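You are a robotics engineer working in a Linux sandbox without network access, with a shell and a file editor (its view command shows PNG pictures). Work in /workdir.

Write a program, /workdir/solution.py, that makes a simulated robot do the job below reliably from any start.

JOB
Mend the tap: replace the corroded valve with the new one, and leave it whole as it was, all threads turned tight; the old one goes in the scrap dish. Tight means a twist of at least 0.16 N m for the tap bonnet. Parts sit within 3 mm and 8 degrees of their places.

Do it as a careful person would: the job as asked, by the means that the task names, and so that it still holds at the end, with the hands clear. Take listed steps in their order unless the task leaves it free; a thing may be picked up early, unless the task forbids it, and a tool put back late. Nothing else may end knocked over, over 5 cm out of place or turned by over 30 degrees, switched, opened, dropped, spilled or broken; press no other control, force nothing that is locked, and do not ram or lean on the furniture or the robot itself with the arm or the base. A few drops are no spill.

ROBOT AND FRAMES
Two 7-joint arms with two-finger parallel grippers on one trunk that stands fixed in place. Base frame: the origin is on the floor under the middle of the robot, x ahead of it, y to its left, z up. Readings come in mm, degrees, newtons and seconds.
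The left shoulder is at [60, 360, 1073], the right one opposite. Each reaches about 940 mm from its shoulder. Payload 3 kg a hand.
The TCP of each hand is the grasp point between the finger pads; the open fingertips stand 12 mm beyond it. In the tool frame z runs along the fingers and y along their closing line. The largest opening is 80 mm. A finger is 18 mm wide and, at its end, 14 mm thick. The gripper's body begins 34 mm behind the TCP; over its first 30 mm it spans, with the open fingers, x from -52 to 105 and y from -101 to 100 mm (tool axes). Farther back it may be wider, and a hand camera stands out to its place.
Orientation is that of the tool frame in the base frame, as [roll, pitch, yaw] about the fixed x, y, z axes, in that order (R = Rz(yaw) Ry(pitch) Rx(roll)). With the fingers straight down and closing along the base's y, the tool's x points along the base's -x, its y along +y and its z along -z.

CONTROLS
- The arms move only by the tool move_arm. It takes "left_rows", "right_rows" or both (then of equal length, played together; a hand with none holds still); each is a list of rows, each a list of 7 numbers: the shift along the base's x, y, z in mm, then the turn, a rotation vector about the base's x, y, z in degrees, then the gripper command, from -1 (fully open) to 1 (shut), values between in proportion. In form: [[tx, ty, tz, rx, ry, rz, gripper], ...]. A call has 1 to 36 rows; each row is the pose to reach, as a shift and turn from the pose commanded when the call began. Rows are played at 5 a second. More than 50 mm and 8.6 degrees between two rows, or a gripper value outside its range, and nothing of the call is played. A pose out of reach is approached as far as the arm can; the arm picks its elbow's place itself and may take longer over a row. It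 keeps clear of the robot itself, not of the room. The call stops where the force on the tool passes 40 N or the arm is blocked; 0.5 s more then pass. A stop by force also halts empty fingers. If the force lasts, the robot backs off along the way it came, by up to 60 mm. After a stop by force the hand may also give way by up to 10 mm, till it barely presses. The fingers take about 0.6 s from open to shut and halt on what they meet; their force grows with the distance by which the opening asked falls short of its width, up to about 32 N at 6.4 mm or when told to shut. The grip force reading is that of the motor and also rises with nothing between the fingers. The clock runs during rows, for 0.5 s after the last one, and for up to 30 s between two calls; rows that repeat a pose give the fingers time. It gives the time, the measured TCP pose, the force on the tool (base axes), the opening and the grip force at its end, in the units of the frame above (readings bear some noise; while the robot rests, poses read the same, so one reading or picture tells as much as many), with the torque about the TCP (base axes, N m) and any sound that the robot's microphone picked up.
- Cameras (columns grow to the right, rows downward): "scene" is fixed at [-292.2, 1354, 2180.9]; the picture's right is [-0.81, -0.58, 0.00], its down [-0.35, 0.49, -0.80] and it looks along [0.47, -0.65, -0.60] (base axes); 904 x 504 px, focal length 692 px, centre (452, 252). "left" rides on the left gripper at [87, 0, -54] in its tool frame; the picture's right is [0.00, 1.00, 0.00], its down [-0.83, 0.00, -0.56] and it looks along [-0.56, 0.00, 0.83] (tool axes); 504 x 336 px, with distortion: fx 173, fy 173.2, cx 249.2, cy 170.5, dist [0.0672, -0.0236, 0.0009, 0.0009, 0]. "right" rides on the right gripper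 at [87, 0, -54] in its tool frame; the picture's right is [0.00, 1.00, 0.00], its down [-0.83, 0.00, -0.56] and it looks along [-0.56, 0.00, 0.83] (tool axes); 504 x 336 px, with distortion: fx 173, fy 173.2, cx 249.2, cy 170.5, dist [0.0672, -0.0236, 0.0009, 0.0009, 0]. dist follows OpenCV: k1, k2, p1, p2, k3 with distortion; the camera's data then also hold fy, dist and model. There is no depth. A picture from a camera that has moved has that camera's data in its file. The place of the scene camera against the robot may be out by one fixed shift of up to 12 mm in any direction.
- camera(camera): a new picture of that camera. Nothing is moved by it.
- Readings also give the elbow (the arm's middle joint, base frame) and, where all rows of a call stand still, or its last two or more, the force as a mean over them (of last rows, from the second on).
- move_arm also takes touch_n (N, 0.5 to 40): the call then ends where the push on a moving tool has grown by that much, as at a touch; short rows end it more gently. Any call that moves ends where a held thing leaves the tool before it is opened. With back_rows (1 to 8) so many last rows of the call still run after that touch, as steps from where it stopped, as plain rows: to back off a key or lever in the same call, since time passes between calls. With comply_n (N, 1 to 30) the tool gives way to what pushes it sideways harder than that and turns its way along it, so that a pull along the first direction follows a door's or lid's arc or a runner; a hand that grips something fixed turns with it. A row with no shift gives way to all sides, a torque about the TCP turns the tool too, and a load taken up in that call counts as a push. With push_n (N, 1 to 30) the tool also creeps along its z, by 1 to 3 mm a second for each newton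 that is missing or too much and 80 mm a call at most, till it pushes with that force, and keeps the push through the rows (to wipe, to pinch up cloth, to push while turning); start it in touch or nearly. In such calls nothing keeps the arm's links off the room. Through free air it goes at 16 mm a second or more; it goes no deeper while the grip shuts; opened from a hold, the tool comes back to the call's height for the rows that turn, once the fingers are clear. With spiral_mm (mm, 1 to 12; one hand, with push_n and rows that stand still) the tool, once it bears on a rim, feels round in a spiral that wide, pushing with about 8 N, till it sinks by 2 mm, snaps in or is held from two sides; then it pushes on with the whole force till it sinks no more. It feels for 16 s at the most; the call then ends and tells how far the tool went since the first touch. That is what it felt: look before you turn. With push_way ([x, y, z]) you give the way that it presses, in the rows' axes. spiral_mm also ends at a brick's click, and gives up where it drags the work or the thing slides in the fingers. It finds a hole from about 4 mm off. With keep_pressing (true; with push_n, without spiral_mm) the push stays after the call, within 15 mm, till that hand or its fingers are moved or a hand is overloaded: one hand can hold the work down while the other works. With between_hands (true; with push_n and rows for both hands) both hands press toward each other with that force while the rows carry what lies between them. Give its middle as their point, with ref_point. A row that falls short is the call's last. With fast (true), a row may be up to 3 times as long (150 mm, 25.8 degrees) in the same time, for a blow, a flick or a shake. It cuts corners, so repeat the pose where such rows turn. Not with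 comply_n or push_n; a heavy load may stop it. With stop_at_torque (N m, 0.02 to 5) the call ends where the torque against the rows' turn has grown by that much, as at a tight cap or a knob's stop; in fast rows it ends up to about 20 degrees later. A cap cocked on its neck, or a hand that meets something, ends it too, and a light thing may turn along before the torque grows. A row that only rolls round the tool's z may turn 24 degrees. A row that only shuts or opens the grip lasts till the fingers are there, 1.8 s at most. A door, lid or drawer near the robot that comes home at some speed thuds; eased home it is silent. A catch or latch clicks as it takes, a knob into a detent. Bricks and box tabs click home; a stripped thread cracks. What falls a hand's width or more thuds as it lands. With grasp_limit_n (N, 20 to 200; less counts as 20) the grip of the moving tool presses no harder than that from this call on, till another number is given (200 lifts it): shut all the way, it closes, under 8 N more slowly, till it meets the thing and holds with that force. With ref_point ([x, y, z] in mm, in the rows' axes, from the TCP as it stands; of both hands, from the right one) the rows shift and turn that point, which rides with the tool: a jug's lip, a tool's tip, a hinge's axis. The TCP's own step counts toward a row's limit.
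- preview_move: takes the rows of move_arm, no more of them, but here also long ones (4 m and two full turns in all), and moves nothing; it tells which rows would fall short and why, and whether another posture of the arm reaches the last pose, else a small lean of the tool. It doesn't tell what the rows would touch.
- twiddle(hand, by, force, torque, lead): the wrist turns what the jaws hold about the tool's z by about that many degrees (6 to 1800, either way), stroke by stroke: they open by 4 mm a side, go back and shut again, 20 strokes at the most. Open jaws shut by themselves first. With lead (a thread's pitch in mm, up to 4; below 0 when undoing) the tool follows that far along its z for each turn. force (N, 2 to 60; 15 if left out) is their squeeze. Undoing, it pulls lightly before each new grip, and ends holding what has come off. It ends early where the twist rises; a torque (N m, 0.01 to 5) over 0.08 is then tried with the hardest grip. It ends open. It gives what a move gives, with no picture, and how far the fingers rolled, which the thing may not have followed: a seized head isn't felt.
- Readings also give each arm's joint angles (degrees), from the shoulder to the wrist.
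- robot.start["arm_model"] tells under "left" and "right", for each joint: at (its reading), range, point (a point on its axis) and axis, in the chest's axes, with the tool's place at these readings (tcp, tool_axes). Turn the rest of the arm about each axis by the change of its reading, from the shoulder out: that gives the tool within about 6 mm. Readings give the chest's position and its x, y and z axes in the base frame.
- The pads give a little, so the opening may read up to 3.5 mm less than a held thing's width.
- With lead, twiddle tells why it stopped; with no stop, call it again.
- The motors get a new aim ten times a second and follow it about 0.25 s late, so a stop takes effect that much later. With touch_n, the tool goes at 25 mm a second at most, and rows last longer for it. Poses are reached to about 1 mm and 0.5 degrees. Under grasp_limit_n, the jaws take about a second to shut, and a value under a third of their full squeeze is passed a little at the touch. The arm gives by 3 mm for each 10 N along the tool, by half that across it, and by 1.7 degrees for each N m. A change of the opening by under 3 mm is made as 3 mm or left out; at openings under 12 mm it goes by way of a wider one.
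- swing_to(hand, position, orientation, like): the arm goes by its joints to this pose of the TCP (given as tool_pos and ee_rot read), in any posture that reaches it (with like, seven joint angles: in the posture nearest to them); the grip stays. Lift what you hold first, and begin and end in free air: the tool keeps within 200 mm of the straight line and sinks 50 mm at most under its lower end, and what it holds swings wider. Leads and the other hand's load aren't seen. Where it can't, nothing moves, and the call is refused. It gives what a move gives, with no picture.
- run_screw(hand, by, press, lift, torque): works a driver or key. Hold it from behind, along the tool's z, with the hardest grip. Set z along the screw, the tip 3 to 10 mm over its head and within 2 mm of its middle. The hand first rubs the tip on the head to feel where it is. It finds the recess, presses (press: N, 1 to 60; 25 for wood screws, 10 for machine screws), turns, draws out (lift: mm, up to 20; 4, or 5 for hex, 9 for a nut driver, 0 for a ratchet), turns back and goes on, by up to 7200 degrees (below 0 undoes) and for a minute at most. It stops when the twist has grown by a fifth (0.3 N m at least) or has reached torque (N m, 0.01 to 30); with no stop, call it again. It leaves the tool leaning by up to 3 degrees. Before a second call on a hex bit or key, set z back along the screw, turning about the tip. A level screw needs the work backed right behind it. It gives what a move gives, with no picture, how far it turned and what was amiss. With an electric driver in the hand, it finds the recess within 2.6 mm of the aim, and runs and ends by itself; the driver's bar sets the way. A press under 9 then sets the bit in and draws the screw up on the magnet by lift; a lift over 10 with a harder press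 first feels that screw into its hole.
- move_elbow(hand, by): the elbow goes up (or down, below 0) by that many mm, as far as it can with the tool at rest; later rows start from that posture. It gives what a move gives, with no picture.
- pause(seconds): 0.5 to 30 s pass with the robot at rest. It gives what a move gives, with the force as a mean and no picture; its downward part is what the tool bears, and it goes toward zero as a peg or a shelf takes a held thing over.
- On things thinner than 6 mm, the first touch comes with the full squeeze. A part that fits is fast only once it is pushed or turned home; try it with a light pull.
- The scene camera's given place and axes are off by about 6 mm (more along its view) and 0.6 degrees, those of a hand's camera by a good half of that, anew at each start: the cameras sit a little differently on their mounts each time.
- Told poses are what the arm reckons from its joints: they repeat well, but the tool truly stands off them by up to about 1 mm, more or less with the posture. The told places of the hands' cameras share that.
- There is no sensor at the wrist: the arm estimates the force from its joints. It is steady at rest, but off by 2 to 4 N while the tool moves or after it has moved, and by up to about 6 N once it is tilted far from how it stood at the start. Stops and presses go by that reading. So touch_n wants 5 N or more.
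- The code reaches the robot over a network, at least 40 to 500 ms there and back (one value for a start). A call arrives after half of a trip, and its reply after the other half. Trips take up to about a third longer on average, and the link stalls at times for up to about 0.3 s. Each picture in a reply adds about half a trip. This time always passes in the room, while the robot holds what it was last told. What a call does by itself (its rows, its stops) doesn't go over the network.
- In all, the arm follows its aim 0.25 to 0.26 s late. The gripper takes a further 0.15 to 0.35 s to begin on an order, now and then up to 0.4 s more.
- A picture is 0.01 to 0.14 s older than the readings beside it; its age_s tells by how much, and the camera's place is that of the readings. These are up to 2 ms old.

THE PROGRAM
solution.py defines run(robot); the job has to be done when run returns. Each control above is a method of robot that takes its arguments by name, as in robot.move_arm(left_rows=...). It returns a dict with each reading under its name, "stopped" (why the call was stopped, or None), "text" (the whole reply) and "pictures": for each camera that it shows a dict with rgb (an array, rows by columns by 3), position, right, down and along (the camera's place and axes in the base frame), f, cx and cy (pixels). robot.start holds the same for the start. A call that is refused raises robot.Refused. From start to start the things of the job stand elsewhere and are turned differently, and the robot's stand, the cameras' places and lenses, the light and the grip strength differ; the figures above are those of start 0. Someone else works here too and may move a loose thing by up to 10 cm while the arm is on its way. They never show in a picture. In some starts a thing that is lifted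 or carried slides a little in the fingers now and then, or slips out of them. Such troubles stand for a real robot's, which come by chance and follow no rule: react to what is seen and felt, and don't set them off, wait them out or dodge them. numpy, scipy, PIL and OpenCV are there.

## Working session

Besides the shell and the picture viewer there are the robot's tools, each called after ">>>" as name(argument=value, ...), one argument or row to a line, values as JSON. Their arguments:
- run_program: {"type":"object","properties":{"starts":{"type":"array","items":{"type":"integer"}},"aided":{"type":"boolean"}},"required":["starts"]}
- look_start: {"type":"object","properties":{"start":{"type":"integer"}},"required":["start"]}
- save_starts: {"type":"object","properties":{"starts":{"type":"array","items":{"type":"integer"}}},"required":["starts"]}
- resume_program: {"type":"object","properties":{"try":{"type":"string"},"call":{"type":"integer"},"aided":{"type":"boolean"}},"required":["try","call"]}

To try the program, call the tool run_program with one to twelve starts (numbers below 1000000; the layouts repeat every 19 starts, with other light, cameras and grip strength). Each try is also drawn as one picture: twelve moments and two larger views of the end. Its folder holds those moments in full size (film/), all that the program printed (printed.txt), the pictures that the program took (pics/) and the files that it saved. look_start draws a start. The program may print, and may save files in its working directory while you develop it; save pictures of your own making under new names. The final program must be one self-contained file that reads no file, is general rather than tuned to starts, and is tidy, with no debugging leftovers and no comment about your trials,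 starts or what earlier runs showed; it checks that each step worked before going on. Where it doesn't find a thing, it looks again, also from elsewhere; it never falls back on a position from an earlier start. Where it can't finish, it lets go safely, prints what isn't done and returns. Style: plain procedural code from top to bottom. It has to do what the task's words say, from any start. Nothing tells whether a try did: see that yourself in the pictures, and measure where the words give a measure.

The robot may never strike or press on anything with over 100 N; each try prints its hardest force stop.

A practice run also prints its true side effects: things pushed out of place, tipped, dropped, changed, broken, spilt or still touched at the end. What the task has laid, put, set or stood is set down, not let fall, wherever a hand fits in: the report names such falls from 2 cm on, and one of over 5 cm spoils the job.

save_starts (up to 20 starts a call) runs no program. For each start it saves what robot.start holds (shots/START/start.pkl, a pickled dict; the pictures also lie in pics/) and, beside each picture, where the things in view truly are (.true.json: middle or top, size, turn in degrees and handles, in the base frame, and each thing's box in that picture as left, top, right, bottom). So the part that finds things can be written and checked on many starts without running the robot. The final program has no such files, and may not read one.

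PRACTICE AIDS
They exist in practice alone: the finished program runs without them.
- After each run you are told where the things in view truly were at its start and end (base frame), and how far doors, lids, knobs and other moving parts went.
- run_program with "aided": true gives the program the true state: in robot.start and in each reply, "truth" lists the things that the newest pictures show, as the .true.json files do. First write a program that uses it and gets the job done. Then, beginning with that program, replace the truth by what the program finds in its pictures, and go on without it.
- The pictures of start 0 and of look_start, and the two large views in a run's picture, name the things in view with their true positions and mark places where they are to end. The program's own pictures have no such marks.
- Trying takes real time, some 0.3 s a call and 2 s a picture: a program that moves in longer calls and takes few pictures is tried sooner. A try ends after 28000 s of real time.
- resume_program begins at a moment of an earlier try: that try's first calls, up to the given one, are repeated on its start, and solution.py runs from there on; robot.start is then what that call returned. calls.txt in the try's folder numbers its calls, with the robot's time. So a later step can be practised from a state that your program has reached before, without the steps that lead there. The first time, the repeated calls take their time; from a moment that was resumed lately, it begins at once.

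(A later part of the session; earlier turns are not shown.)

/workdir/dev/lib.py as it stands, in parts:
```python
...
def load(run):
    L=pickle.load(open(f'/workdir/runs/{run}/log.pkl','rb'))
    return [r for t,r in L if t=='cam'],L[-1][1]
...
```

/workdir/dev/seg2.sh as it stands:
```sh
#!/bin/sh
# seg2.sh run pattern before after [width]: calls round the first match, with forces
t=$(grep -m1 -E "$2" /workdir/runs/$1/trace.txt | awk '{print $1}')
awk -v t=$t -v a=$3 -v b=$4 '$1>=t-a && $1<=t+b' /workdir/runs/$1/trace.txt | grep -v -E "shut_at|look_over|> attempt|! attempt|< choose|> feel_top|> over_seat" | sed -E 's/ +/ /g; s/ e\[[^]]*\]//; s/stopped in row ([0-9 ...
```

```bash
cd /workdir; cat > dev/drops.py <<'E'
import re,glob,sys
name={'guide bush':'guide bush','bonnet':'tap bonnet','new valve':'new valve','corroded valve':'corroded valve'}[sys.argv[1]]
rows=[]
for f in sorted(glob.glob('/workdir/runs/0[2-9]*/trace.txt')):
    L=open(f).read().split('\n')
    for i,l in enumerate(L):
        own='DROP '+sys.argv[1] in l
        nat='left the tool' in l and sys.argv[1]+' slipped' in ''.join(L[i+1:i+3])
        if not(own or nat): continue
        p=[float(x) for x in l.split('[')[1].split(']')[0].split()]
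        q=None
        for m in L[i+1:]:
            if 'DROP' in m or '> grip' in m or '> shut_at' in m: break
            k=re.search(name+r' \[([-\d. ]+)\] y(-?\d+) t(\d+)',m)
            if k: q=[float(x) for x in k[1].split()]+[int(k[3])]; break
        rows.append((p[2],'%s %s (%4.0f %4.0f %3.0f) tilt%3.0f -> %s'%(f.split('/')[-2].replace('start',''),'own' if own else 'NAT',p[0],p[1],p[2],p[4],'?' if q is None else '(%4.0f %4.0f %3.0f) t%d d=%d'%(*q,((q[0]-p[0])**2+(q[1]-p[1])**2)**.5))))
for _,r in sorted(rows): print(r)
E
python dev/drops.py "guide bush"; grep -h "stopped in row" runs/029_start6/trace.txt | cut -c1-200 | head -3; python - <<'E'
import pickle
L=pickle.load(open('/workdir/runs/029_start6/log.pkl','rb'))
import re
print({re.sub(r'[\d.]+','N',r['stopped']) for t,r in L if t=='move_arm' and r['stopped']})
E
```

```text
026_8 own ( -82  143  24) tilt 32 -> ( -80  140   8) t180 d=3
026_8 own ( -85  144  24) tilt 32 -> ( -83  142   8) t180 d=2
029_8 own ( -83  143  25) tilt 32 -> ( -60  111  11) t90 d=39
027_11 own ( -88   41  26) tilt 10 -> ( -90   42  11) t90 d=2
026_9 own (  17  145  26) tilt  0 -> (  17  144   8) t180 d=1
029_14 own (-104   49  26) tilt  0 -> (-107   49  11) t90 d=2
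029_8 own ( -83  143  26) tilt  0 -> ( -84  143  11) t90 d=0
026_9 own (  15  144  26) tilt  0 -> (  26  136  10) t90 d=13
027_18 own (-100  141  26) tilt  0 -> (-100  140   8) t0 d=1
027_18 own (-100  142  26) tilt  0 -> (-100  142   8) t0 d=0
029_3 own ( -93 -134  26) tilt  0 -> ( -92 -134   9) t180 d=1
029_9 own ( -91  128  26) tilt  0 -> ( -92  128   8) t0 d=0
029_9 own ( -91  129  28) tilt  0 -> ( -91  128   8) t0 d=0
029_3 own ( -93 -133  28) tilt  0 -> ( -93 -133   9) t180 d=0
027_8 own ( -87  142  30) tilt 32 -> ( -80  144  10) t90 d=7
027_11 own ( -90   42  37) tilt 10 -> ( -90   42  11) t90 d=0
027_16 own ( -98  140  50) tilt  0 -> (-100  139   8) t0 d=1
026_11 own (-163 -119  51) tilt  0 -> (-166 -120  11) t90 d=3
024_4 NAT (-138  -51  52) tilt  1 -> ( -77  -22   8) t180 d=67
025_1 NAT ( -96  134  53) tilt -0 -> ( -99  131  11) t90 d=3
029_0 own ( -63   86  53) tilt 32 -> ( -66   97   8) t0 d=11
025_6 NAT ( -98  141  53) tilt  0 -> ( -65  140   9) t180 d=32
025_6 NAT (-100  141  53) tilt  0 -> ( -51  165  11) t90 d=54
025_6 NAT (-100  140  53) tilt  0 -> ( -72  153  11) t90 d=31
027_18 NAT (-100  140  56) tilt  0 -> (-100  139   8) t0 d=1
025_6 NAT (-105  138  73) tilt-40 -> ( -41  168  11) t66 d=70
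025_6 NAT (-105  139  74) tilt-36 -> ( -82  182   9) t180 d=48
026_10 own (-118   91  74) tilt 32 -> ( -77  187  11) t90 d=104
027_16 own (-100  140  82) tilt  0 -> (-100  140   8) t0 d=0
026_9 NAT ( -26  140  84) tilt  2 -> ( 150   43  10) t65 d=200
026_14 own (   0    0  92) tilt  0 -> ?
026_15 own (   0    0  92) tilt  0 -> ?
027_13 own (   0    0  92) tilt  0 -> ?
027_16 own (   0    0  92) tilt  0 -> ?
029_2 own (   0    0  92) tilt  0 -> ?
029_2 own (   0    0  92) tilt  0 -> ?
026_14 own (   0    0  92) tilt  0 -> ?
027_13 own (   0    0  92) tilt  0 -> ?
026_10 own ( -78   54 104) tilt-28 -> (-112   88  11) t90 d=48
027_18 own (   0    0 114) tilt  0 -> ?
024_0 own (-100  141 136) tilt 25 -> ( -31  157   8) t180 d=70
024_1 own ( -27   38 136) tilt  0 -> ( -54   73   9) t0 d=44
024_1 own ( -73  103 136) tilt  0 -> ( -81  113   9) t0 d=12
024_2 own ( -16   23 136) tilt  0 -> ( -81   30   8) t180 d=65
024_2 own ( -24   34 136) tilt  0 -> ( -88  125   8) t0 d=111
024_3 own (-140  -60 136) tilt 25 -> ( -52  -73  11) t90 d=88
024_7 own ( -22   32 136) tilt  0 -> (-132  100  11) t90 d=129
024_7 own ( -85  119 136) tilt  0 -> ( -91  130   9) t0 d=12
025_0 own ( -16   22 136) tilt  0 -> ( -74   22   8) t180 d=58
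025_0 own ( -18   26 136) tilt  0 -> (-174    7  10) t90 d=157
025_1 NAT (-152  123 136) tilt -0 -> (-152  124   9) t0 d=1
025_1 own ( -17   24 136) tilt  0 -> ( -60   71  11) t90 d=63
025_1 own ( -93   77 136) tilt  0 -> (-151  123   9) t0 d=73
025_2 own ( -22   38 136) tilt  0 -> ?
025_3 own ( -38  -11 136) tilt  0 -> ( -38  -10  17) t0 d=0
025_4 own ( -16   -5 136) tilt  0 -> (-190  -94   8) t180 d=195
025_4 own (-101  -28 136) tilt  0 -> ( -87  -22   8) t0 d=15
025_5 own ( -66  114 136) tilt  0 -> ( -66  112   8) t0 d=1
025_5 own ( -70  122 136) tilt  0 -> ( -70  120   8) t0 d=2
025_6 own ( -28   39 136) tilt  0 -> ( -71  100   9) t0 d=75
025_7 own ( -17   24 136) tilt  0 -> ?
026_10 own ( -38   67 136) tilt  0 -> ( -55 -235  11) t90 d=302
026_12 own ( -23   32 136) tilt  0 -> ( -57  155  11) t90 d=127
026_9 own ( -22   30 136) tilt  0 -> (  15  144   8) t180 d=120
027_8 own ( -36   64 136) tilt  0 -> ( -89  -57  10) t90 d=132
029_0 own ( -63   90 136) tilt  0 -> (-987  521 -732) t180 d=1019
029_2 own ( -16   28 136) tilt  0 -> ?
029_7 own ( -61   85 136) tilt  0 -> (-136   45  11) t90 d=84
029_9 own ( -75  105 142) tilt  0 -> ( -92  128   8) t0 d=28
027_2 own ( -17   30 142) tilt  0 -> ( -61  116   8) t180 d=97
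029_11 own (  -9   16 142) tilt  0 -> (-442 -278 -729) t90 d=523
029_8 own ( -38   66 142) tilt  0 -> (-138   90   9) t180 d=102
027_11 own ( -28   48 142) tilt  0 -> ( -92   42  11) t90 d=64
025_6 NAT (-100  140 143) tilt  0 -> (-101  142   9) t0 d=2
026_8 own ( -19   33 143) tilt  0 -> ( -79  136   8) t180 d=118
024_4 NAT ( -97  -42 143) tilt  0 -> ( -71  -26   8) t0 d=30
026_16 own ( -13   18 143) tilt  0 -> (-216 -102 -730) t66 d=236
027_14 own ( -40   69 143) tilt  0 -> ( -54   94   9) t0 d=28
026_11 own ( -13   23 143) tilt  0 -> (-166 -119  11) t90 d=209
029_0 own ( -38   53 143) tilt  0 -> ( -56   82   8) t0 d=34
029_14 own ( -30   42 143) tilt  0 -> (-107   49  11) t90 d=77
029_3 own ( -47 -106 143) tilt  0 -> ( -92 -135   9) t180 d=53
  26.0    #14 [-0.2 0.2 145.1 -89.9 -0.2] e g0.0 F[-1.0 -0.4 2.7] T0.20 stopped in row 12 (left hand): the force on the tool changed stopped in row 12 (left hand): the force on the tool changed by as 
  69.7     #35 [-0.1 0.2 130.7 45.0 -0.0] e g11.9 F[-1.4 -1.0 -0.5] T-0.07 stopped in row 4 (left hand): the force on the tool changed  stopped in row 4 (left hand): the force on the tool changed by a
  97.1     #49 [0.0 0.4 132.0 45.4 0.0] e g11.9 F[-0.4 -0.2 0.0] T-0.12 stopped in row 4 (left hand): the force on the tool changed  stopped in row 4 (left hand): the force on the tool changed by as m
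{'stopped in row N (left hand): the held thing left the tool; the commanded pose is now the measured one', 'stopped in row N (left hand): the torque grew by the amount asked; the commanded pose is now the measured one', 'stopped in row N (left hand): the force on the tool passed its limit at N N (the readings are from after the stop); the commanded pose is now the measured one', "stopped in row N (left hand): the force on the tool changed by as much as was asked; the commanded pose now lies on the row's line, as far along as the tool got"}
```

```bash
cd /workdir; dev/seg2.sh 029_start3 "DROP new" 0 400 150 | grep -v "find \|look_over" | cut -c1-170 | head -70
```

```text
 475.5 #355 [71.8 25.3 97.1 15.1 -0.2] g8.1 F[-1.2 -0.2 0.0] T0.05 
 475.5 DROP new valve [71.9 24.6 97.6 15.0 0.0]
 476.7 #356 [71.8 24.6 122.1 15.1 -0.1] g24.2 F[-0.3 0.3 -1.0] T0.06 
 476.7 ! set_down Mishap('own drop of the new valve')
 476.7 ! put_aside Mishap('own drop of the new valve')
 476.7 ! fetch Mishap('own drop of the new valve')
 476.7 ! fit Mishap('own drop of the new valve')
 476.7 > draw_back 30
 477.9 #357 [71.8 24.6 122.4 15.1 -0.1] g46.2 F[-0.3 0.0 -1.6] T0.14 
 479.2 #358 [71.5 24.5 152.6 15.1 -0.1] g46.2 F[-1.1 0.4 -0.8] T0.02 
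 479.2 > fit new valve
 480.2 #359 [0.3 0.1 152.1 0.0 0.1] g46.2 F[0.6 -0.2 0.3] T0.04 
 481.0 #360 [0.0 -0.2 141.2 0.2 -0.1] g46.2 F[-1.4 -0.1 -0.5] T0.20 
 482.7 #361 [-0.1 -0.0 140.8 0.2 -0.1] g0.0 F[-1.5 0.5 -0.2] T0.21 
 486.1 #362 [-0.1 -0.0 108.2 0.2 -0.1] g0.0 F[-1.4 0.9 0.9] T0.17 
 486.9 #363 [0.0 0.0 115.6 0.2 -0.1] g0.0 F[0.1 0.2 -1.1] T0.02 
 486.9 > fetch new valve
 486.9 > locate new valve
 488.3 #364 [-0.1 -0.0 115.7 0.2 -0.1] g80.0 F[0.1 0.2 -1.1] T0.02 
 489.8 #366 [-0.4 0.5 269.3 0.1 0.0] g80.0 F[0.3 0.2 -1.2] T0.02 
 492.8 #367 [72.3 24.3 269.7 -90.1 -0.1] g80.0 F[-1.7 -0.9 -0.6] T0.14 
 493.7 #368 [72.0 24.5 269.9 -89.9 -0.1] g80.0 F[-2.2 -0.9 -0.4] T0.10 
 493.7 #369 CAM32 new valve [57.9 -26.0 6.9] y-130 t97; guide bush [-79.0 -180.1 8.9] y-27 t180; tap bonnet [20.7 340.0 31.9] y-119 t0; corroded valve
 498.0 #371 [59.5 -22.1 270.3 15.2 0.1] g80.0 F[-0.7 1.2 -0.6] T0.16 
 499.8 #372 [58.5 -22.5 112.7 15.0 0.1] g80.0 F[-1.3 0.0 -0.9] T0.13 
 499.8 #373 CAM33 new valve [57.9 -26.0 6.9] y-130 t97; tap bonnet [20.7 340.0 31.9] y-119 t0; corroded valve [31.1 -271.0 25.9] y-114 t0; 
 501.5 #375 [58.5 -22.5 144.0 15.0 0.0] g80.0 F[0.2 0.3 -1.2] T0.12 
 503.9 #376 [57.9 -25.2 144.5 -54.9 0.0] g80.0 F[-1.5 0.7 0.2] T0.09 
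 504.9 #377 [57.9 -25.2 144.5 -54.9 0.0] g80.0 F[-1.7 0.5 0.5] T0.07 
 504.9 #378 CAM34 new valve [57.9 -26.0 6.9] y-130 t97; guide bush [-79.0 -180.1 8.9] y-27 t180; tap bonnet [20.7 340.0 31.9] y-119 t0; 
 504.9 < locate = [57.8 -25.1 7.0 299.6 97.0]
 504.9 > pick_up new valve
 508.5 #381 [57.9 -25.2 144.5 -54.9 0.0] g30.4 F[-1.7 0.4 0.5] T0.09 
 509.6 #382 [58.2 -25.0 223.9 -54.9 0.0] g30.4 F[-1.3 -0.7 0.1] T0.09 
 514.2 #383 [66.5 -36.9 223.9 -210.3 0.2] g30.4 F[-1.4 0.1 -0.7] T0.17 
 515.8 #384 [66.2 -36.7 48.2 -210.3 0.3] g30.4 F[-1.0 1.0 1.7] T0.11 
 517.4 #385 [66.9 -37.0 36.9 -210.4 -0.4] e g30.4 F[-0.4 0.1 -0.8] T0.10 TOUCH
 517.4 ! pick_up Mishap('the fingers met something on their way down')
 517.4 ! fetch Mishap('the fingers met something on their way down')
 517.4 ! fit Mishap('the fingers met something on their way down')
 517.4 > draw_back 30
 518.4 #386 [66.3 -36.8 36.9 -210.4 0.1] g52.4 F[-1.5 0.3 -1.3] T0.08 
 519.8 #387 [66.5 -37.0 66.5 -210.4 0.1] g52.4 F[-1.4 0.0 -0.6] T0.16 
 519.8 > fit new valve
 519.8 > fetch new valve
 519.8 > locate new valve
 521.0 #388 [66.5 -37.1 66.5 -210.4 0.2] g80.0 F[-1.4 -0.1 -0.6] T0.16 
 522.5 #390 [66.8 -36.5 223.1 -210.4 0.1] g80.0 F[-1.2 1.9 -0.5] T0.01 
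 527.2 #391 [58.2 -25.4 223.3 -54.7 0.1] g80.0 F[-0.3 0.4 -0.6] T0.00 
 528.6 #392 [57.8 -25.2 142.8 -54.8 0.0] g80.0 F[-1.2 -1.0 0.1] T0.07 
 528.6 #393 CAM35 new valve [57.9 -26.0 6.9] y-130 t97; guide bush [-79.0 -180.1 8.9] y-27 t180; tap bonnet [20.7 340.0 31.9] y-119 t0; 
 532.3 #395 [56.2 -22.1 143.6 30.2 0.2] g80.0 F[-0.6 0.8 -0.8] T0.13 
 533.5 #396 [55.7 -22.5 111.9 30.0 0.0] g80.0 F[-0.3 -0.5 0.5] T0.17 
 533.5 #397 CAM36 new valve [57.9 -26.0 6.9] y-130 t97; tap bonnet [20.7 340.0 31.9] y-119 t0; 
 533.5 < locate = [57.8 -25.1 7.0 299.9 97.0]
 533.5 > pick_up new valve
 533.5 ! pick_up Mishap('the hand cannot get at the new valve')
 533.5 ! fetch Mishap('the hand cannot get at the new valve')
 533.5 ! fit Mishap('the hand cannot get at the new valve')
 533.5 > draw_back 30
 536.7 #400 [55.6 -21.8 141.9 30.1 0.0] g80.0 F[-0.7 -0.1 0.2] T0.05 
 536.7 > fit new valve
 536.7 > fetch new valve
 536.7 > locate new valve
 537.5 #402 [57.4 -25.1 141.8 30.0 0.0] g80.0 F[-0.7 0.3 0.6] T0.08 
 538.7 #403 [57.3 -25.1 103.7 30.1 0.0] g80.0 F[-1.1 1.3 -0.5] T0.15 
 538.7 #404 CAM37 new valve [57.9 -26.0 6.9] y-130 t97; tap bonnet [20.7 340.0 31.9] y-119 t0; 
 541.5 #406 [58.3 -25.9 103.6 -20.0 0.0] g80.0 F[-1.9 0.0 -0.3] T0.22 
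 542.5 #407 [58.4 -25.8 103.7 -19.8 0.0] g80.0 F[-1.5 0.5 0.4] T0.21 
 542.5 #408 CAM38 new valve [57.9 -26.0 6.9] y-130 t97; guide bush [-79.0 -180.1 8.9] y-27 t180; tap bonnet [20.7 340.0 31.9] y-119 t0; corroded valve
```

```bash
cd /workdir; grep -n "Mishap\|> pick_up\|< locate\|> shut_at\|< choose" runs/029_start13/trace.txt | sed -n '1,400p' | awk '$2>190 && $2<330' | cut -c1-150 | grep -v "choose list160" | head -30; echo; grep -B12 -A3 "passed its limit" runs/029_start6/trace.txt | cut -c1-150 | grep -v "find \|Mishap" | head -60
```

```text
204: 201.9   < locate  = [29.8 -270.2 11.0 89.9 0.0] (0.9s)
216: 211.9     > shut_at (0 0 94.90 0 0) 30
224: 218.8   < choose list324 arr 30 = (22 18.71) (0.0s)
230: 224.3   ! set_down Mishap('own drop of the corroded valve')
231: 224.3  ! scrap_old_valve Mishap('own drop of the corroded valve')
253: 236.2   < locate  = [30.2 -270.3 11.0 90.0 0.0] (0.9s)
288: 264.0   < locate  = [17.0 -232.4 11.0 175.8 97.0] (2.2s)
289: 264.0   > pick_up corroded valve
290: 264.0    < choose list1344 arr list1344 (corroded valve) = (983 -39.47) (0.1s)
291: 264.0    > shut_at (7.41 -233.10 19.35 -49.16 20.00) 18
296: 272.0    ! shut_at Mishap('the fingers met something on their way down')
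297: 272.0   ! pick_up Mishap('the fingers met something on their way down')
298: 272.0  ! scrap_old_valve Mishap('the fingers met something on their way down')
321: 284.5   < locate  = [30.4 -270.9 11.0 90.7 0.0] (0.7s)
340: 294.1   < locate  = [17.0 -232.7 11.0 178.9 97.0] (1.7s)
341: 294.1   > pick_up corroded valve
342: 294.1    < choose list1344 arr list1344 (corroded valve) = (1327 -48.97) (0.1s)
343: 294.1   ! pick_up Mishap('the hand cannot get at the corroded valve')
344: 294.1  ! scrap_old_valve Mishap('the hand cannot get at the corroded valve')
365: 304.9   < locate  = [30.6 -270.5 11.0 90.0 0.0] (0.8s)
384: 313.9   < locate  = [16.8 -232.7 11.0 179.8 97.0] (1.6s)
405: 323.6    < locate  = [54.6 -121.5 22.0 0.0 0.0] (1.0s)
406: 323.6    < choose list38 [8.5 6.5 7.8 5.8 7.2 5.2 6.5 4.5 5.8 4.2] 30 (new valve) = (None -inf) (0.0s)
407: 323.6    > pick_up new valve
408: 323.6     < choose list3456 arr list3456 (new valve) = (6 7.97) (0.2s)
409: 323.6     > shut_at (53.54 -121.49 32.91 0 10.00) 30

 173.6     #94 [-0.3 0.0 133.2 49.5 -0.1] e[-0.3 0.0 0.0] g12.6 F[-1.4 1.8 2.3] T-0.14  
 173.6    < shut_at  = 13.10 (0.0s)
 174.7    #95 [-0.3 0.0 134.1 15.1 0.0] e[-0.3 0.0 0.9] g11.9 F[-6.2 0.7 4.6] T-0.03  
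 176.0    #96 [-0.1 -0.1 134.2 60.4 -0.0] e[-0.1 -0.1 1.0] g11.9 F[-1.6 -0.4 4.7] T0.08  
 176.0    > undo_thread 133.20
 176.0     > grip bonnet (0 0 133.20 -135 0) 12
 176.0      > shut_at (0 0 133.20 -135 0) 70
 177.8       #97 [-0.5 -0.4 133.4 60.0 0.0] e[-0.5 -0.4 0.2] g69.6 F[0.2 -0.8 2.3] T-0.13  
 181.1       #98 [-0.6 -1.3 131.7 -99.5 0.0] e[-0.6 -1.3 -1.5] g69.6 F[-0.9 -0.7 1.1] T-0.05  
 183.3       #99 [0.1 0.0 133.0 -134.8 -0.1] e[0.1 0.0 -0.2] g69.6 F[-1.6 -0.6 0.4] T-0.14  
 184.8       #100 [-0.1 0.3 133.7 -134.8 -0.1] e[-0.1 0.3 0.5] g12.2 F[-0.7 -0.8 2.1] T-0.04  
 184.8      < shut_at  = 12.70 (0.0s)
 187.2     #101 [3.0 -16.4 136.5 -53.3 0.9] e g0.0 F[-0.9 -5.1 0.6] T-0.02 stopped in row 7 (left hand): the force on the tool passed i stops so far: 
 187.2  > draw_back 30
 188.7   #102 [3.8 -15.4 136.0 -53.7 0.6] e[0.8 1.0 -0.5] g22.0 F[-1.7 -1.2 2.1] T-0.13  stops so far: 1, the hardest at 40 N
 190.2   #103 [3.4 -15.3 165.5 -53.8 0.6] e[0.4 1.1 -1.0] g22.0 F[-0.5 -0.6 1.9] T-0.04  stops so far: 1, the hardest at 40 N
--
 208.2     #114 [0.3 0.8 134.1 50.3 -0.0] e[0.3 0.8 1.0] g11.9 F[-0.7 0.4 3.3] T-0.08  stops so far: 1, the hardest at 40 N
 208.2    < shut_at  = 12.40 (0.0s)
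 209.4    #115 [0.6 0.4 134.0 15.3 0.1] e[0.6 0.4 0.9] g11.9 F[-0.7 -0.3 4.2] T-0.03  stops so far: 1, the hardest at 40 N
 210.8    #116 [0.6 0.7 134.0 60.3 0.0] e[0.6 0.7 0.9] g11.9 F[-1.6 0.3 4.2] T0.19  stops so far: 1, the hardest at 40 N
 210.8    > undo_thread 133.10
 210.8     > grip bonnet (0 0 133.10 -135 0) 12
 210.8      > shut_at (0 0 133.10 -135 0) 70
 212.6       #117 [0.0 0.4 132.9 60.4 0.0] e[0.0 0.4 -0.2] g70.0 F[-0.7 -0.6 2.3] T0.03  stops so far: 1, the hardest at 40 N
 215.1       #118 [0.6 0.7 133.4 -99.5 -0.0] e[0.6 0.7 0.3] g70.0 F[-1.7 -1.3 1.1] T0.05  stops so far: 1, the hardest at 40 N
 216.5       #119 [-0.1 -0.2 133.0 -134.9 0.4] e[-0.1 -0.2 -0.1] g70.0 F[-1.3 -0.6 0.6] T-0.03  stops so far: 1, the hardest at 40 N
 218.2       #120 [0.4 0.6 133.4 -134.7 0.4] e[0.4 0.6 0.3] g12.2 F[-1.7 -0.6 1.0] T0.14  stops so far: 1, the hardest at 40 N
 218.2      < shut_at  = 12.70 (0.0s)
 220.4     #121 [-5.2 17.0 130.0 -44.9 -0.9] e g0.0 F[-9.4 1.6 5.8] T-0.10 stopped in row 7 (left hand): the force on the tool passed i stops so far: 
 220.4  > draw_back 30
 222.7   #122 [-4.5 18.6 130.3 -45.0 -0.7] e[0.7 1.6 0.3] g22.4 F[-6.1 4.5 4.8] T-0.11  stops so far: 2, the hardest at 43 N
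 224.2   #123 [-3.0 16.9 159.6 -44.9 -0.6] e[2.2 -0.1 -0.4] g22.0 F[0.0 -1.1 0.4] T-0.17  stops so far: 2, the hardest at 43 N
--
 241.2     #134 [-0.4 -0.6 133.2 49.9 -0.1] e[-0.4 -0.6 0.3] g12.6 F[-2.5 -1.0 3.1] T-0.07  stops so far: 2, the hardest at 43 N
 241.2    < shut_at  = 13.10 (0.0s)
 242.4    #135 [-0.6 0.1 134.1 14.8 -0.1] e[-0.6 0.1 1.2] g11.9 F[-5.2 1.1 4.2] T0.13  stops so far: 2, the hardest at 43 N
 243.8    #136 [-0.2 -0.4 134.3 60.1 -0.1] e[-0.2 -0.4 1.4] g11.9 F[-0.1 0.2 2.9] T0.08  stops so far: 2, the hardest at 43 N
 243.8    > undo_thread 132.90
 243.8     > grip bonnet (0 0 132.90 -135 0) 12
 243.8      > shut_at (0 0 132.90 -135 0) 70
 245.4       #137 [-0.7 -0.6 132.9 60.0 -0.1] e[-0.7 -0.6 0.0] g70.0 F[-1.2 -0.7 2.4] T0.18  stops so far: 2, the hardest at 43 N
 247.9       #138 [-0.2 0.0 132.3 -99.8 -0.2] e[-0.2 0.0 -0.6] g70.0 F[-1.7 0.2 0.8] T0.04  stops so far: 2, the hardest at 43 N
 249.3       #139 [-0.5 -0.7 133.2 -135.1 -0.3] e[-0.5 -0.7 0.3] g70.0 F[-1.2 -0.5 1.1] T0.02  stops so far: 2, the hardest at 43 N
 251.0       #140 [-0.8 -0.7 133.6 -135.0 -0.3] e[-0.8 -0.7 0.7] g12.2 F[-2.0 0.5 1.9] T0.06  stops so far: 2, the hardest at 43 N
 251.0      < shut_at  = 12.70 (0.0s)
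 253.1     #141 [2.8 -17.4 136.4 -48.6 0.7] e g0.0 F[0.8 -4.0 1.2] T-0.05 stopped in row 7 (left hand): the force on the tool passed i stops so far: 3
 253.1  > draw_back 30
 254.9   #142 [1.4 -18.5 135.2 -48.8 0.5] e[-1.4 -1.1 -1.2] g21.7 F[1.7 -4.5 0.8] T0.02  stops so far: 3, the hardest at 43 N
 256.0   #143 [0.1 -19.5 143.3 -49.0 0.1] e g22.0 F[2.2 -2.9 3.3] T0.06 stopped in row 2 (left hand): the force on the tool passed i stops so far: 4, 
 256.0  > draw_back 30
 257.4   #144 [-0.1 -19.3 142.7 -49.0 0.1] e[-2.9 -1.9 -0.6] g44.1 F[0.0 -0.3 1.2] T0.07  stops so far: 4, the hardest at 43 N
 258.9   #145 [-0.4 -19.3 173.0 -49.0 0.1] e[-3.2 -1.9 -0.3] g44.1 F[-0.6 -1.0 0.5] T0.00  stops so far: 4, the hardest at 43 N
```

```bash
cd /workdir; awk '$1>=105 && $1<=174 || $1>=259 && $1<=330' runs/029_start6/trace.txt | grep -v "find \|shut_at\|grip\|CAM\|Mishap" | cut -c1-125 | sed 's/stops so far.*//' | head -90; cat runs/028_start3/printed.txt | head -40
```

```text
 105.1      #54 [-0.4 -0.2 131.9 -134.8 0.1] e[-0.4 -0.2 1.3] g11.9 F[-2.6 2.7 1.4] T-0.12  
 107.7    #55 [0.3 0.4 132.4 27.2 0.2] e[0.3 0.4 1.8] g11.9 F[-1.2 0.8 3.4] T-0.12  
 108.7    #56 [0.2 0.5 132.5 44.9 0.2] e[0.2 0.5 1.9] g11.9 F[0.1 3.0 5.0] T-0.08  
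 110.9      #57 [0.1 0.4 132.4 44.9 0.2] e[0.1 0.4 1.8] g70.0 F[-0.4 0.2 0.7] T-0.06  
 115.8      #58 [-0.3 -0.5 131.5 -119.5 -0.1] e[-0.3 -0.5 0.3] g70.0 F[-1.9 -0.2 1.2] T0.01  
 117.2      #59 [0.3 0.3 131.9 -135.0 -0.2] e[0.3 0.3 0.6] g70.0 F[-0.7 -2.1 0.7] T0.05  
 118.7      #60 [0.0 0.4 132.7 -134.9 -0.2] e[0.0 0.4 1.4] g11.9 F[-1.8 -1.0 2.7] T-0.01  
 121.3    #61 [-0.1 0.0 133.6 27.2 -0.1] e[-0.1 0.0 2.3] g11.9 F[-3.0 1.0 4.3] T-0.03  
 122.2    #62 [-0.1 0.0 133.7 45.3 -0.1] e[-0.1 0.0 2.4] g11.9 F[-2.5 1.0 4.2] T-0.11  
 122.2    > comes_loose 
 124.4     #63 [-0.1 0.0 133.7 45.1 -0.1] e g11.9 F[-0.7 -0.1 -0.2] T-0.11 stopped in row 4 (left hand): the force on the too
 124.4    < comes_loose  = False (0.0s)
 125.3    #64 [-0.1 0.0 133.7 45.0 -0.1] e[-0.1 0.0 1.6] g11.9 F[-1.6 0.6 2.4] T-0.11  
 126.9      #65 [0.1 0.1 132.3 45.0 -0.1] e[0.1 0.1 0.2] g70.3 F[-1.1 1.1 1.1] T0.25  
 129.4      #66 [0.1 0.1 132.0 -117.3 -0.3] e[0.1 0.1 -0.1] g70.3 F[-0.7 0.1 0.4] T0.09  
 130.7      #67 [0.2 -0.4 132.0 -135.1 -0.0] e[0.2 -0.4 -0.1] g70.3 F[-0.6 -1.4 1.3] T0.15  
 132.3      #68 [-0.2 -0.1 133.8 -135.0 -0.0] e[-0.2 -0.1 1.7] g11.9 F[-2.7 1.1 3.7] T0.11  
 134.9    #69 [0.2 0.2 134.4 27.4 0.0] e[0.2 0.2 2.3] g11.9 F[-3.5 0.8 4.2] T-0.11  
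 136.0    #70 [0.2 0.2 134.4 45.3 -0.0] e[0.2 0.2 2.3] g11.9 F[-2.5 0.6 3.8] T-0.12  
 137.5      #71 [-0.4 -0.6 132.2 45.0 0.0] e[-0.4 -0.6 0.1] g69.6 F[-0.1 0.5 0.5] T-0.16  
 142.6      #72 [-0.3 -0.3 132.7 -119.4 0.0] e[-0.3 -0.3 -0.0] g69.6 F[-1.6 0.1 1.4] T-0.03  
 143.9      #73 [-0.4 -0.2 132.9 -135.0 -0.1] e[-0.4 -0.2 0.1] g69.6 F[-0.9 -0.6 1.2] T0.01  
 145.5      #74 [0.0 -0.2 134.4 -134.9 -0.1] e[0.0 -0.2 1.6] g11.9 F[-1.9 0.2 3.5] T-0.15  
 148.1    #75 [0.8 0.2 134.7 27.2 -0.1] e[0.8 0.2 1.9] g11.9 F[-1.9 0.4 4.2] T0.01  
 149.1    #76 [0.4 -0.0 134.7 45.1 -0.1] e[0.4 0.0 1.9] g11.9 F[-1.1 -0.7 3.4] T-0.02  
 149.1    > comes_loose 
 150.6     #77 [-0.3 0.2 140.3 44.9 0.0] e[-0.3 0.2 -0.5] g11.9 F[-0.2 0.0 -1.6] T-0.12  
 150.6    < comes_loose  = True (0.0s)
 150.6 > attempt clear_away bonnet
 150.6  > clear_away bonnet
 150.6   > put_aside 
 150.6     < choose list371 arr 70 (bonnet) = (206 72.92) (0.2s)
 150.6    < free_spot bonnet = [-40.0 280.0] (0.2s)
 150.6    < choose list19 [6.0 5.0 4.0 3.0 2.0 1.0 0.0 1.0 2.0 3.0] 70 = (6 72.92) (0.0s)
 150.6    > set_down (-40.00 280.00 57.00 -90 0.00)
 152.3     #80 [0.1 -0.6 153.7 44.9 -0.1] e[0.1 -0.6 -0.3] g11.9 F[-1.4 0.7 -0.1] T0.04  
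 152.3     DROP bonnet [0.0 0.0 154.0 45.0 0.0]
 153.7     #81 [-0.2 -0.4 179.7 44.9 0.0] e[-0.2 -0.4 0.7] g27.6 F[-1.6 -0.1 2.0] T-0.04  
 153.7  > draw_back 30
 155.0   #82 [-0.2 -0.5 179.7 44.9 0.0] e[-0.2 -0.5 0.7] g49.7 F[-1.5 0.1 2.1] T-0.04  
 156.6   #83 [-0.4 0.0 209.6 44.9 0.0] e[-0.4 0.0 0.6] g49.7 F[0.4 -1.0 1.8] T0.02  
 156.6  > clear_away bonnet
 156.6   > take_from_tap bonnet
 156.6    > over_seat bonnet
 156.6     > feel_top [0.0 0.0 0.0 0.0 0.0] 152 134 0
 157.9      #84 [0.5 0.2 209.1 -0.5 -0.0] e[0.5 0.2 0.1] g49.7 F[-0.8 -1.9 -0.2] T0.00  
 159.0      #85 [0.3 -0.1 169.1 -0.1 0.0] e[0.3 -0.1 0.1] g49.7 F[-0.7 -0.6 1.2] T0.07  
 160.8      #86 [0.3 -0.1 169.2 -0.1 0.0] e[0.3 -0.1 0.2] g0.0 F[-0.8 -0.6 1.2] T0.07  
 163.4      #87 [0.2 -0.3 152.2 -0.1 0.0] e g0.0 F[-1.1 -1.6 3.9] T-0.11 stopped in row 9 (left hand): the force on the tool 
 164.3      #88 [-0.1 0.2 159.9 -0.1 0.0] e[-0.1 0.2 -0.3] g0.0 F[-0.7 0.5 0.7] T-0.09  
 164.3     < feel_top  = 140.20 (0.0s)
 164.3    < over_seat  = 0.20 (0.0s)
 166.2     #89 [-0.1 0.1 160.0 -0.1 0.0] e[-0.1 0.1 -0.2] g69.6 F[-0.7 0.4 0.5] T-0.08  
 167.2     #90 [-0.1 0.3 167.9 -0.1 0.0] e[-0.1 0.3 -0.3] g69.6 F[-0.4 -0.8 0.6] T-0.20  
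 168.5     #91 [0.1 0.6 167.6 50.3 -0.1] e[0.1 0.6 -0.6] g69.6 F[-0.3 -1.3 0.4] T0.03  
 171.1     #92 [0.2 -0.5 133.1 49.8 -0.1] e[0.2 -0.5 -0.1] g69.6 F[-0.4 1.5 3.4] T0.18  
 172.0     #93 [0.2 -0.5 133.0 49.8 -0.1] e[0.2 -0.5 -0.2] g69.6 F[-0.5 1.5 3.4] T0.18  
 173.6     #94 [-0.3 0.0 133.2 49.5 -0.1] e[-0.3 0.0 0.0] g12.6 F[-1.4 1.8 2.3] T-0.14  
 261.0      #146 [0.6 -0.0 172.9 0.2 0.2] e[0.6 0.0 -0.1] g44.1 F[-1.1 -1.3 0.4] T-0.03  
 261.9      #147 [-0.4 0.2 168.4 -0.0 0.2] e[-0.4 0.2 -0.6] g44.1 F[-1.4 -1.2 1.8] T0.14  
 263.4      #148 [-0.3 0.3 168.6 -0.0 0.2] e[-0.3 0.3 -0.4] g0.0 F[-1.4 -1.2 1.7] T0.15  
 266.2      #149 [0.0 0.1 152.0 -0.0 0.2] e g0.0 F[0.6 -1.0 2.2] T-0.09 stopped in row 10 (left hand): the force on the tool 
 267.2      #150 [-0.2 0.0 159.7 -0.0 0.2] e[-0.2 0.0 -0.3] g0.0 F[-1.0 -0.6 0.0] T-0.01  
 267.2     < feel_top  = 140.00 (0.0s)
 267.2    < over_seat  = -0.00 (0.0s)
 268.8     #151 [-0.1 0.0 159.8 -0.0 0.2] e[-0.1 0.0 -0.2] g70.0 F[-1.1 -0.8 0.0] T-0.01  
 269.7     #152 [-0.2 -0.1 168.3 -0.0 0.2] e[-0.2 -0.1 0.3] g70.0 F[-0.1 -0.9 -0.2] T0.04  
 271.1     #153 [-0.1 0.2 167.8 50.4 0.0] e[-0.1 0.2 -0.2] g70.0 F[-1.2 -0.4 1.7] T0.12  
 273.7     #154 [0.4 0.3 133.3 50.0 0.0] e[0.4 0.3 0.3] g70.0 F[-1.7 -0.2 3.2] T-0.05  
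 274.6     #155 [0.4 0.3 133.4 50.0 0.0] e[0.4 0.3 0.4] g70.0 F[-1.3 -0.2 3.3] T-0.05  
 276.6     #156 [0.2 0.4 133.6 49.7 0.0] e[0.2 0.4 0.6] g12.2 F[-2.7 0.9 3.3] T-0.30  
 277.7    #157 [0.3 0.2 133.7 15.0 0.1] e[0.3 0.2 0.7] g11.9 F[-0.3 0.5 6.3] T0.07  
 279.1    #158 [0.3 0.4 133.8 60.3 0.1] e[0.3 0.4 0.8] g11.9 F[-1.6 -0.9 4.1] T-0.02  
 279.1    > undo_thread 133.00
 280.6       #159 [-0.2 0.1 133.0 60.1 0.1] e[-0.2 0.1 0.0] g69.6 F[-1.4 -0.5 0.8] T-0.03  
 283.2       #160 [-0.1 -0.3 133.1 -99.9 0.1] e[-0.1 -0.3 0.1] g69.6 F[-1.6 -1.5 2.8] T-0.07  
 284.6       #161 [-0.2 0.5 132.6 -135.0 0.2] e[-0.2 0.5 -0.4] g69.6 F[-1.0 0.1 0.1] T0.02  
 286.5       #162 [-0.1 0.4 133.4 -134.9 0.2] e[-0.1 0.4 0.4] g12.2 F[-1.7 0.1 0.9] T-0.05  
 289.1     #163 [0.5 0.6 133.7 27.4 0.3] e[0.5 0.6 0.7] g11.9 F[-2.0 -0.9 4.3] T0.11  
 290.0     #164 [0.4 0.5 133.7 45.3 0.4] e[0.4 0.5 0.7] g11.9 F[-0.7 -0.5 2.8] T0.12  
 291.9       #165 [0.1 0.6 132.9 45.1 0.4] e[0.1 0.6 -0.1] g69.6 F[-1.5 -1.5 2.1] T0.01  
 294.4       #166 [-0.5 -0.5 133.0 -117.1 0.1] e[-0.5 -0.5 -0.0] g69.6 F[-1.5 0.9 1.2] T0.00  
 295.6       #167 [0.3 0.2 133.4 -134.8 -0.0] e[0.3 0.2 0.4] g69.6 F[-3.2 -0.1 1.0] T0.02  
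 297.3       #168 [0.2 0.2 134.5 -134.7 -0.0] e[0.2 0.2 1.5] g11.9 F[-3.2 -0.6 3.6] T-0.02  
 299.8     #169 [0.5 0.2 134.4 27.1 0.0] e[0.5 0.2 1.4] g11.9 F[-2.6 -1.0 3.4] T0.19  
 300.8     #170 [0.5 0.2 134.5 45.0 0.1] e[0.5 0.2 1.5] g11.9 F[-2.7 -0.8 4.5] T-0.18  
 300.8     > comes_loose 
 302.3      #171 [-0.1 0.6 140.0 45.2 0.1] e[-0.1 0.6 -1.0] g11.9 F[-1.0 -1.3 -2.3] T-0.06  
 302.3     < comes_loose  = True (0.0s)
 302.3   < take_from_tap  = True (0.1s)
rest [379.8  89.8 874.4] [-180.     0.2   45.1] g 11.8 F [-2.8, 1.1, 3.0] T [0.05, -0.05, 0.19]  []
ccw [379.7  89.7 874.4] [-180.     0.2   49.5] g 12.4 F [-2.8, 1.2, 2.3] T [0.01, -0.25, -0.45]  []
ccw [379.8  89.8 874.4] [1.799e+02 1.000e-01 5.550e+01] g 14.3 F [-0.9, 0.7, 2.9] T [0.05, -0.04, -0.59]  []
ccw [379.6  89.6 874.3] [179.9   0.   61.5] g 16.4 F [-0.9, 2.2, 3.8] T [-0.15, -0.04, -0.66]  []
ccw [379.6  89.6 874.2] [ 1.799e+02 -1.000e-01  6.700e+01] g 18.9 F [-0.9, 1.5, 3.3] T [0.09, -0.06, -0.66]  []
back [380.2  90.3 874.2] [-180.     0.    44.7] g 12.1 F [-1.3, 0.4, 3.9] T [0.04, -0.06, 0.1]  []
cw [380.3  90.3 874.2] [180.    0.   38.8] g 11.8 F [-2.7, 1.5, 2.2] T [-0.08, -0.17, 0.12]  []
cw [380.3  90.2 874.2] [180.    0.   32.9] g 11.8 F [-0.7, 0.8, 2.8] T [-0.09, 0.1, 0.16]  []
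cw [380.3  90.2 874.1] [-180.     0.    27.1] g 11.8 F [-1.5, 0.5, 3.3] T [0.09, -0.04, 0.14]  []
back [380.4  90.2 874. ] [-180.     0.    44.9] g 11.8 F [-0.5, 0.4, 3.0] T [-0.08, 0.1, 0.01]  []
up [380.3  90.4 874.4] [-180.     0.    44.8] g 11.8 F [-1.2, 1.2, -0.4] T [-0.14, -0.03, -0.01]  []
up [380.3  89.9 876.5] [-180.     0.    44.8] g 11.8 F [-0.7, 0.3, -2.0] T [-0.08, -0.01, -0.02]  []
up [380.7  90.2 878.4] [-180.     0.    44.8] g 11.8 F [-0.9, 2.5, -1.6] T [-0.29, -0.01, -0.09]  []
up [380.3  90.1 880.5] [-180.     0.    44.8] g 11.8 F [-1.0, 1.5, -1.0] T [-0.2, -0.09, 0.01]  []
up [380.5  90.1 882.4] [-180.     0.    44.8] g 11.8 F [-0.3, 0.6, -1.4] T [-0.14, -0.02, 0.05]  []
up [380.4  90.3 885.2] [-180.     0.    44.8] g 11.8 F [-0.8, 1.2, -2.3] T [-0.16, -0.05, 0.07]  []
up [380.3  90.4 887. ] [-180.     0.    44.8] g 11.8 F [-0.8, 0.8, -2.1] T [-0.13, -0.05, 0.11]  []
```

```bash
cd /workdir; awk '$1>=542' runs/029_start3/trace.txt | grep -v "find \|look_over\|Mishap" | cut -c1-160 | sed 's/stops so far.*//' | head -60
```

```text
 542.5      #407 [58.4 -25.8 103.7 -19.8 0.0] e[0.2 -0.1 -0.3] g80.0 F[-1.5 0.5 0.4] T0.21  
 542.5      #408 CAM38 new valve [57.9 -26.0 6.9] y-130 t97; guide bush [-79.0 -180.1 8.9] y-27 t180; tap bonnet [20.7 340.0 31.9] y-119 t0; corroded valve [31.
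 542.5    < locate  = [58.2 -25.8 7.0 298.3 97.0] (1.4s)
 542.5    < choose list38 [8.5 6.5 7.8 5.8 7.2 5.2 6.5 4.5 5.8 4.2] 30 (new valve) = (26 -27.00) (0.0s)
 542.5    > pick_up new valve
 542.5     < choose list1344 arr list1344 (new valve) = (1118 -15.55) (0.2s)
 542.5     > shut_at (63.10 -24.59 14.38 13.30 -10.00) 66
 545.0      #411 [58.4 -25.9 103.6 -19.8 0.0] e[0.2 -0.2 -0.4] g66.0 F[-1.6 0.5 0.4] T0.22  
 546.0      #412 [57.8 -25.6 164.0 -19.8 0.1] e[-0.4 0.1 0.0] g66.0 F[-1.0 0.1 -0.8] T0.01  
 547.6      #413 [62.9 -24.3 163.8 13.5 -9.9] e[-0.2 0.3 -0.2] g66.0 F[-0.6 -0.4 -1.3] T0.06  
 548.8      #414 [63.5 -24.8 49.4 13.4 -10.0] e[0.4 -0.2 0.0] g66.0 F[0.3 1.1 0.1] T0.22  
 551.2      #415 [63.4 -24.7 13.9 13.4 -10.0] e[0.3 -0.1 -0.5] g66.0 F[-0.6 1.3 0.0] T0.18  
 552.0      #416 [63.5 -24.7 14.1 13.4 -9.9] e[0.4 -0.1 -0.3] g66.0 F[-0.6 1.3 -0.1] T0.18  
 553.9      #417 [63.6 -24.7 14.0 13.4 -9.9] e[0.5 -0.1 -0.4] g43.4 F[-0.5 1.3 0.0] T0.18  
 553.9     < shut_at  = 43.90 (0.1s)
 553.9     > comes_loose 
 555.2      #418 [63.6 -25.1 21.8 13.4 -9.9] e[0.5 -0.5 -0.6] g43.4 F[-1.6 0.0 -1.8] T0.06  
 555.2     < comes_loose  = True (0.0s)
 555.2    > put_aside 0
 555.2      < choose list395 arr 70 (new valve) = (25 20.00) (0.3s)
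 555.2     < free_spot new valve = [-140.0 -40.0] (0.3s)
 555.2     < choose list19 [5.0 4.0 3.0 2.0 1.0 0.0 1.0 2.0 3.0 4.0] 30 = (5 33.04) (0.0s)
 555.2     > set_down (-150.57 -44.87 14.38 -105 -10.00)
 557.5      #421 [63.5 -25.2 168.6 13.4 -10.0] e[0.4 -0.6 -0.8] g43.4 F[-0.9 1.1 -0.7] T0.24  
 561.1      #422 [-150.5 -44.6 168.7 -104.4 -9.9] e[0.1 0.3 -0.7] g43.4 F[-0.3 -0.5 -2.2] T0.10  
 562.7      #423 [-151.4 -45.1 48.6 -104.6 -10.0] e[-0.8 -0.2 -0.8] g43.4 F[-1.0 0.1 -1.0] T0.23  
 566.6      #424 [-149.7 -44.9 13.8 -105.0 -10.0] e g43.4 F[-1.0 0.4 0.3] T0.21 stopped in row 16 (left hand): the force on the tool changed stopped in row 16 (
 566.6      > let_go new valve
 567.8       #425 [-149.7 -44.9 13.8 -105.0 -10.0] e[0.9 -0.0 0.0] g65.4 F[-1.0 0.2 -0.6] T0.19  
 568.5       #426 [-150.2 -45.0 43.9 -105.0 -10.0] e[0.4 -0.1 0.1] g65.4 F[-0.5 -0.9 -0.6] T0.05  
 568.5    > locate new valve
 569.7     #427 [-150.3 -44.7 44.0 -105.0 -10.0] e[0.3 0.2 0.2] g80.0 F[-1.0 -1.3 -1.4] T0.07  
 569.7      < choose list160 arr 80 = (0 81.00) (0.0s)
 570.8      #429 [-150.0 -45.0 118.8 -104.9 -9.8] e[0.6 -0.1 -0.2] g80.0 F[-1.7 1.6 -0.4] T-0.10  
 574.6      #430 [-139.7 -39.5 118.7 15.2 -0.1] e[0.3 0.5 -0.3] g80.0 F[-1.6 -0.4 -1.1] T0.14  
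 575.6      #431 [-140.1 -40.3 118.8 14.9 -0.1] e[-0.1 -0.3 -0.2] g80.0 F[-1.9 0.2 -0.6] T0.10  
 575.6      #432 CAM39 new valve [-149.1 -37.1 6.9] y103 t97; guide bush [-79.0 -180.1 8.9] y-27 t180; tap bonnet [20.7 340.0 31.9] y-119 t0; corroded valve [31
 575.6      < choose list160 arr 80 = (20 93.97) (0.0s)
 577.1      #434 [-139.6 -40.3 183.6 14.9 -0.1] e[0.4 -0.3 -0.4] g80.0 F[-1.0 1.0 -0.4] T0.11  
 579.5      #435 [-149.2 -35.7 183.9 -55.0 -0.0] e[-0.3 0.4 -0.1] g80.0 F[0.0 1.7 0.0] T0.23  
 580.5      #436 [-149.1 -35.8 183.9 -54.7 0.0] e[-0.2 0.3 -0.1] g80.0 F[-0.7 1.7 -0.1] T0.21  
 580.5      #437 CAM40 new valve [-149.1 -37.1 6.9] y103 t97; guide bush [-79.0 -180.1 8.9] y-27 t180; tap bonnet [20.7 340.0 31.9] y-119 t0; corroded valve [31
 580.5    < locate  = [-148.4 -36.3 7.0 183.3 97.0] (1.1s)
 580.5    < choose list38 [8.5 6.5 7.8 5.8 7.2 5.2 6.5 4.5 5.8 4.2] 30 (new valve) = (24 26.21) (0.0s)
 580.5    > pick_up new valve
 580.5     < choose list1344 arr list1344 (new valve) = (522 48.36) (0.1s)
 580.5     > shut_at (-163.44 -38.32 15.80 -161.74 -46.25) 30
 583.6      #440 [-149.1 -35.8 183.9 -54.7 0.0] e[-0.2 0.3 -0.1] g29.8 F[-0.7 1.7 -0.2] T0.20  
 587.3      #441 [-163.9 -38.0 184.0 -161.7 -46.3] e[-0.4 0.3 0.0] g29.8 F[-0.6 -1.0 -0.5] T0.16  
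 588.7      #442 [-163.5 -38.6 50.4 -161.6 -46.3] e[-0.0 -0.3 -0.4] g29.8 F[-1.9 -1.5 -1.2] T0.19  
 591.2      #443 [-163.6 -38.3 15.4 -161.7 -46.2] e[-0.1 0.0 -0.4] g29.8 F[-1.3 -0.7 -1.7] T0.09  
 592.0      #444 [-163.5 -38.5 15.6 -161.8 -46.2] e[-0.0 -0.2 -0.2] g29.8 F[-1.3 -0.7 -1.7] T0.10  
 593.1      #445 [-163.5 -38.4 15.6 -161.8 -46.2] e[-0.0 -0.1 -0.2] g7.8 F[-1.3 -0.8 -1.7] T0.11  
 593.1     < shut_at  = 8.30 (0.0s)
 593.1     > comes_loose 
 594.5      #446 [-163.4 -38.7 23.5 -161.7 -46.2] e[0.1 -0.4 -0.3] g7.8 F[-1.1 -1.5 -2.4] T0.07  
 594.5     < comes_loose  = True (0.0s)
 594.5    > put_aside -45
 594.5      < choose list395 arr 70 (new valve) = (25 20.00) (0.3s)
 594.5     < free_spot new valve = [-140.0 -40.0] (0.3s)
```

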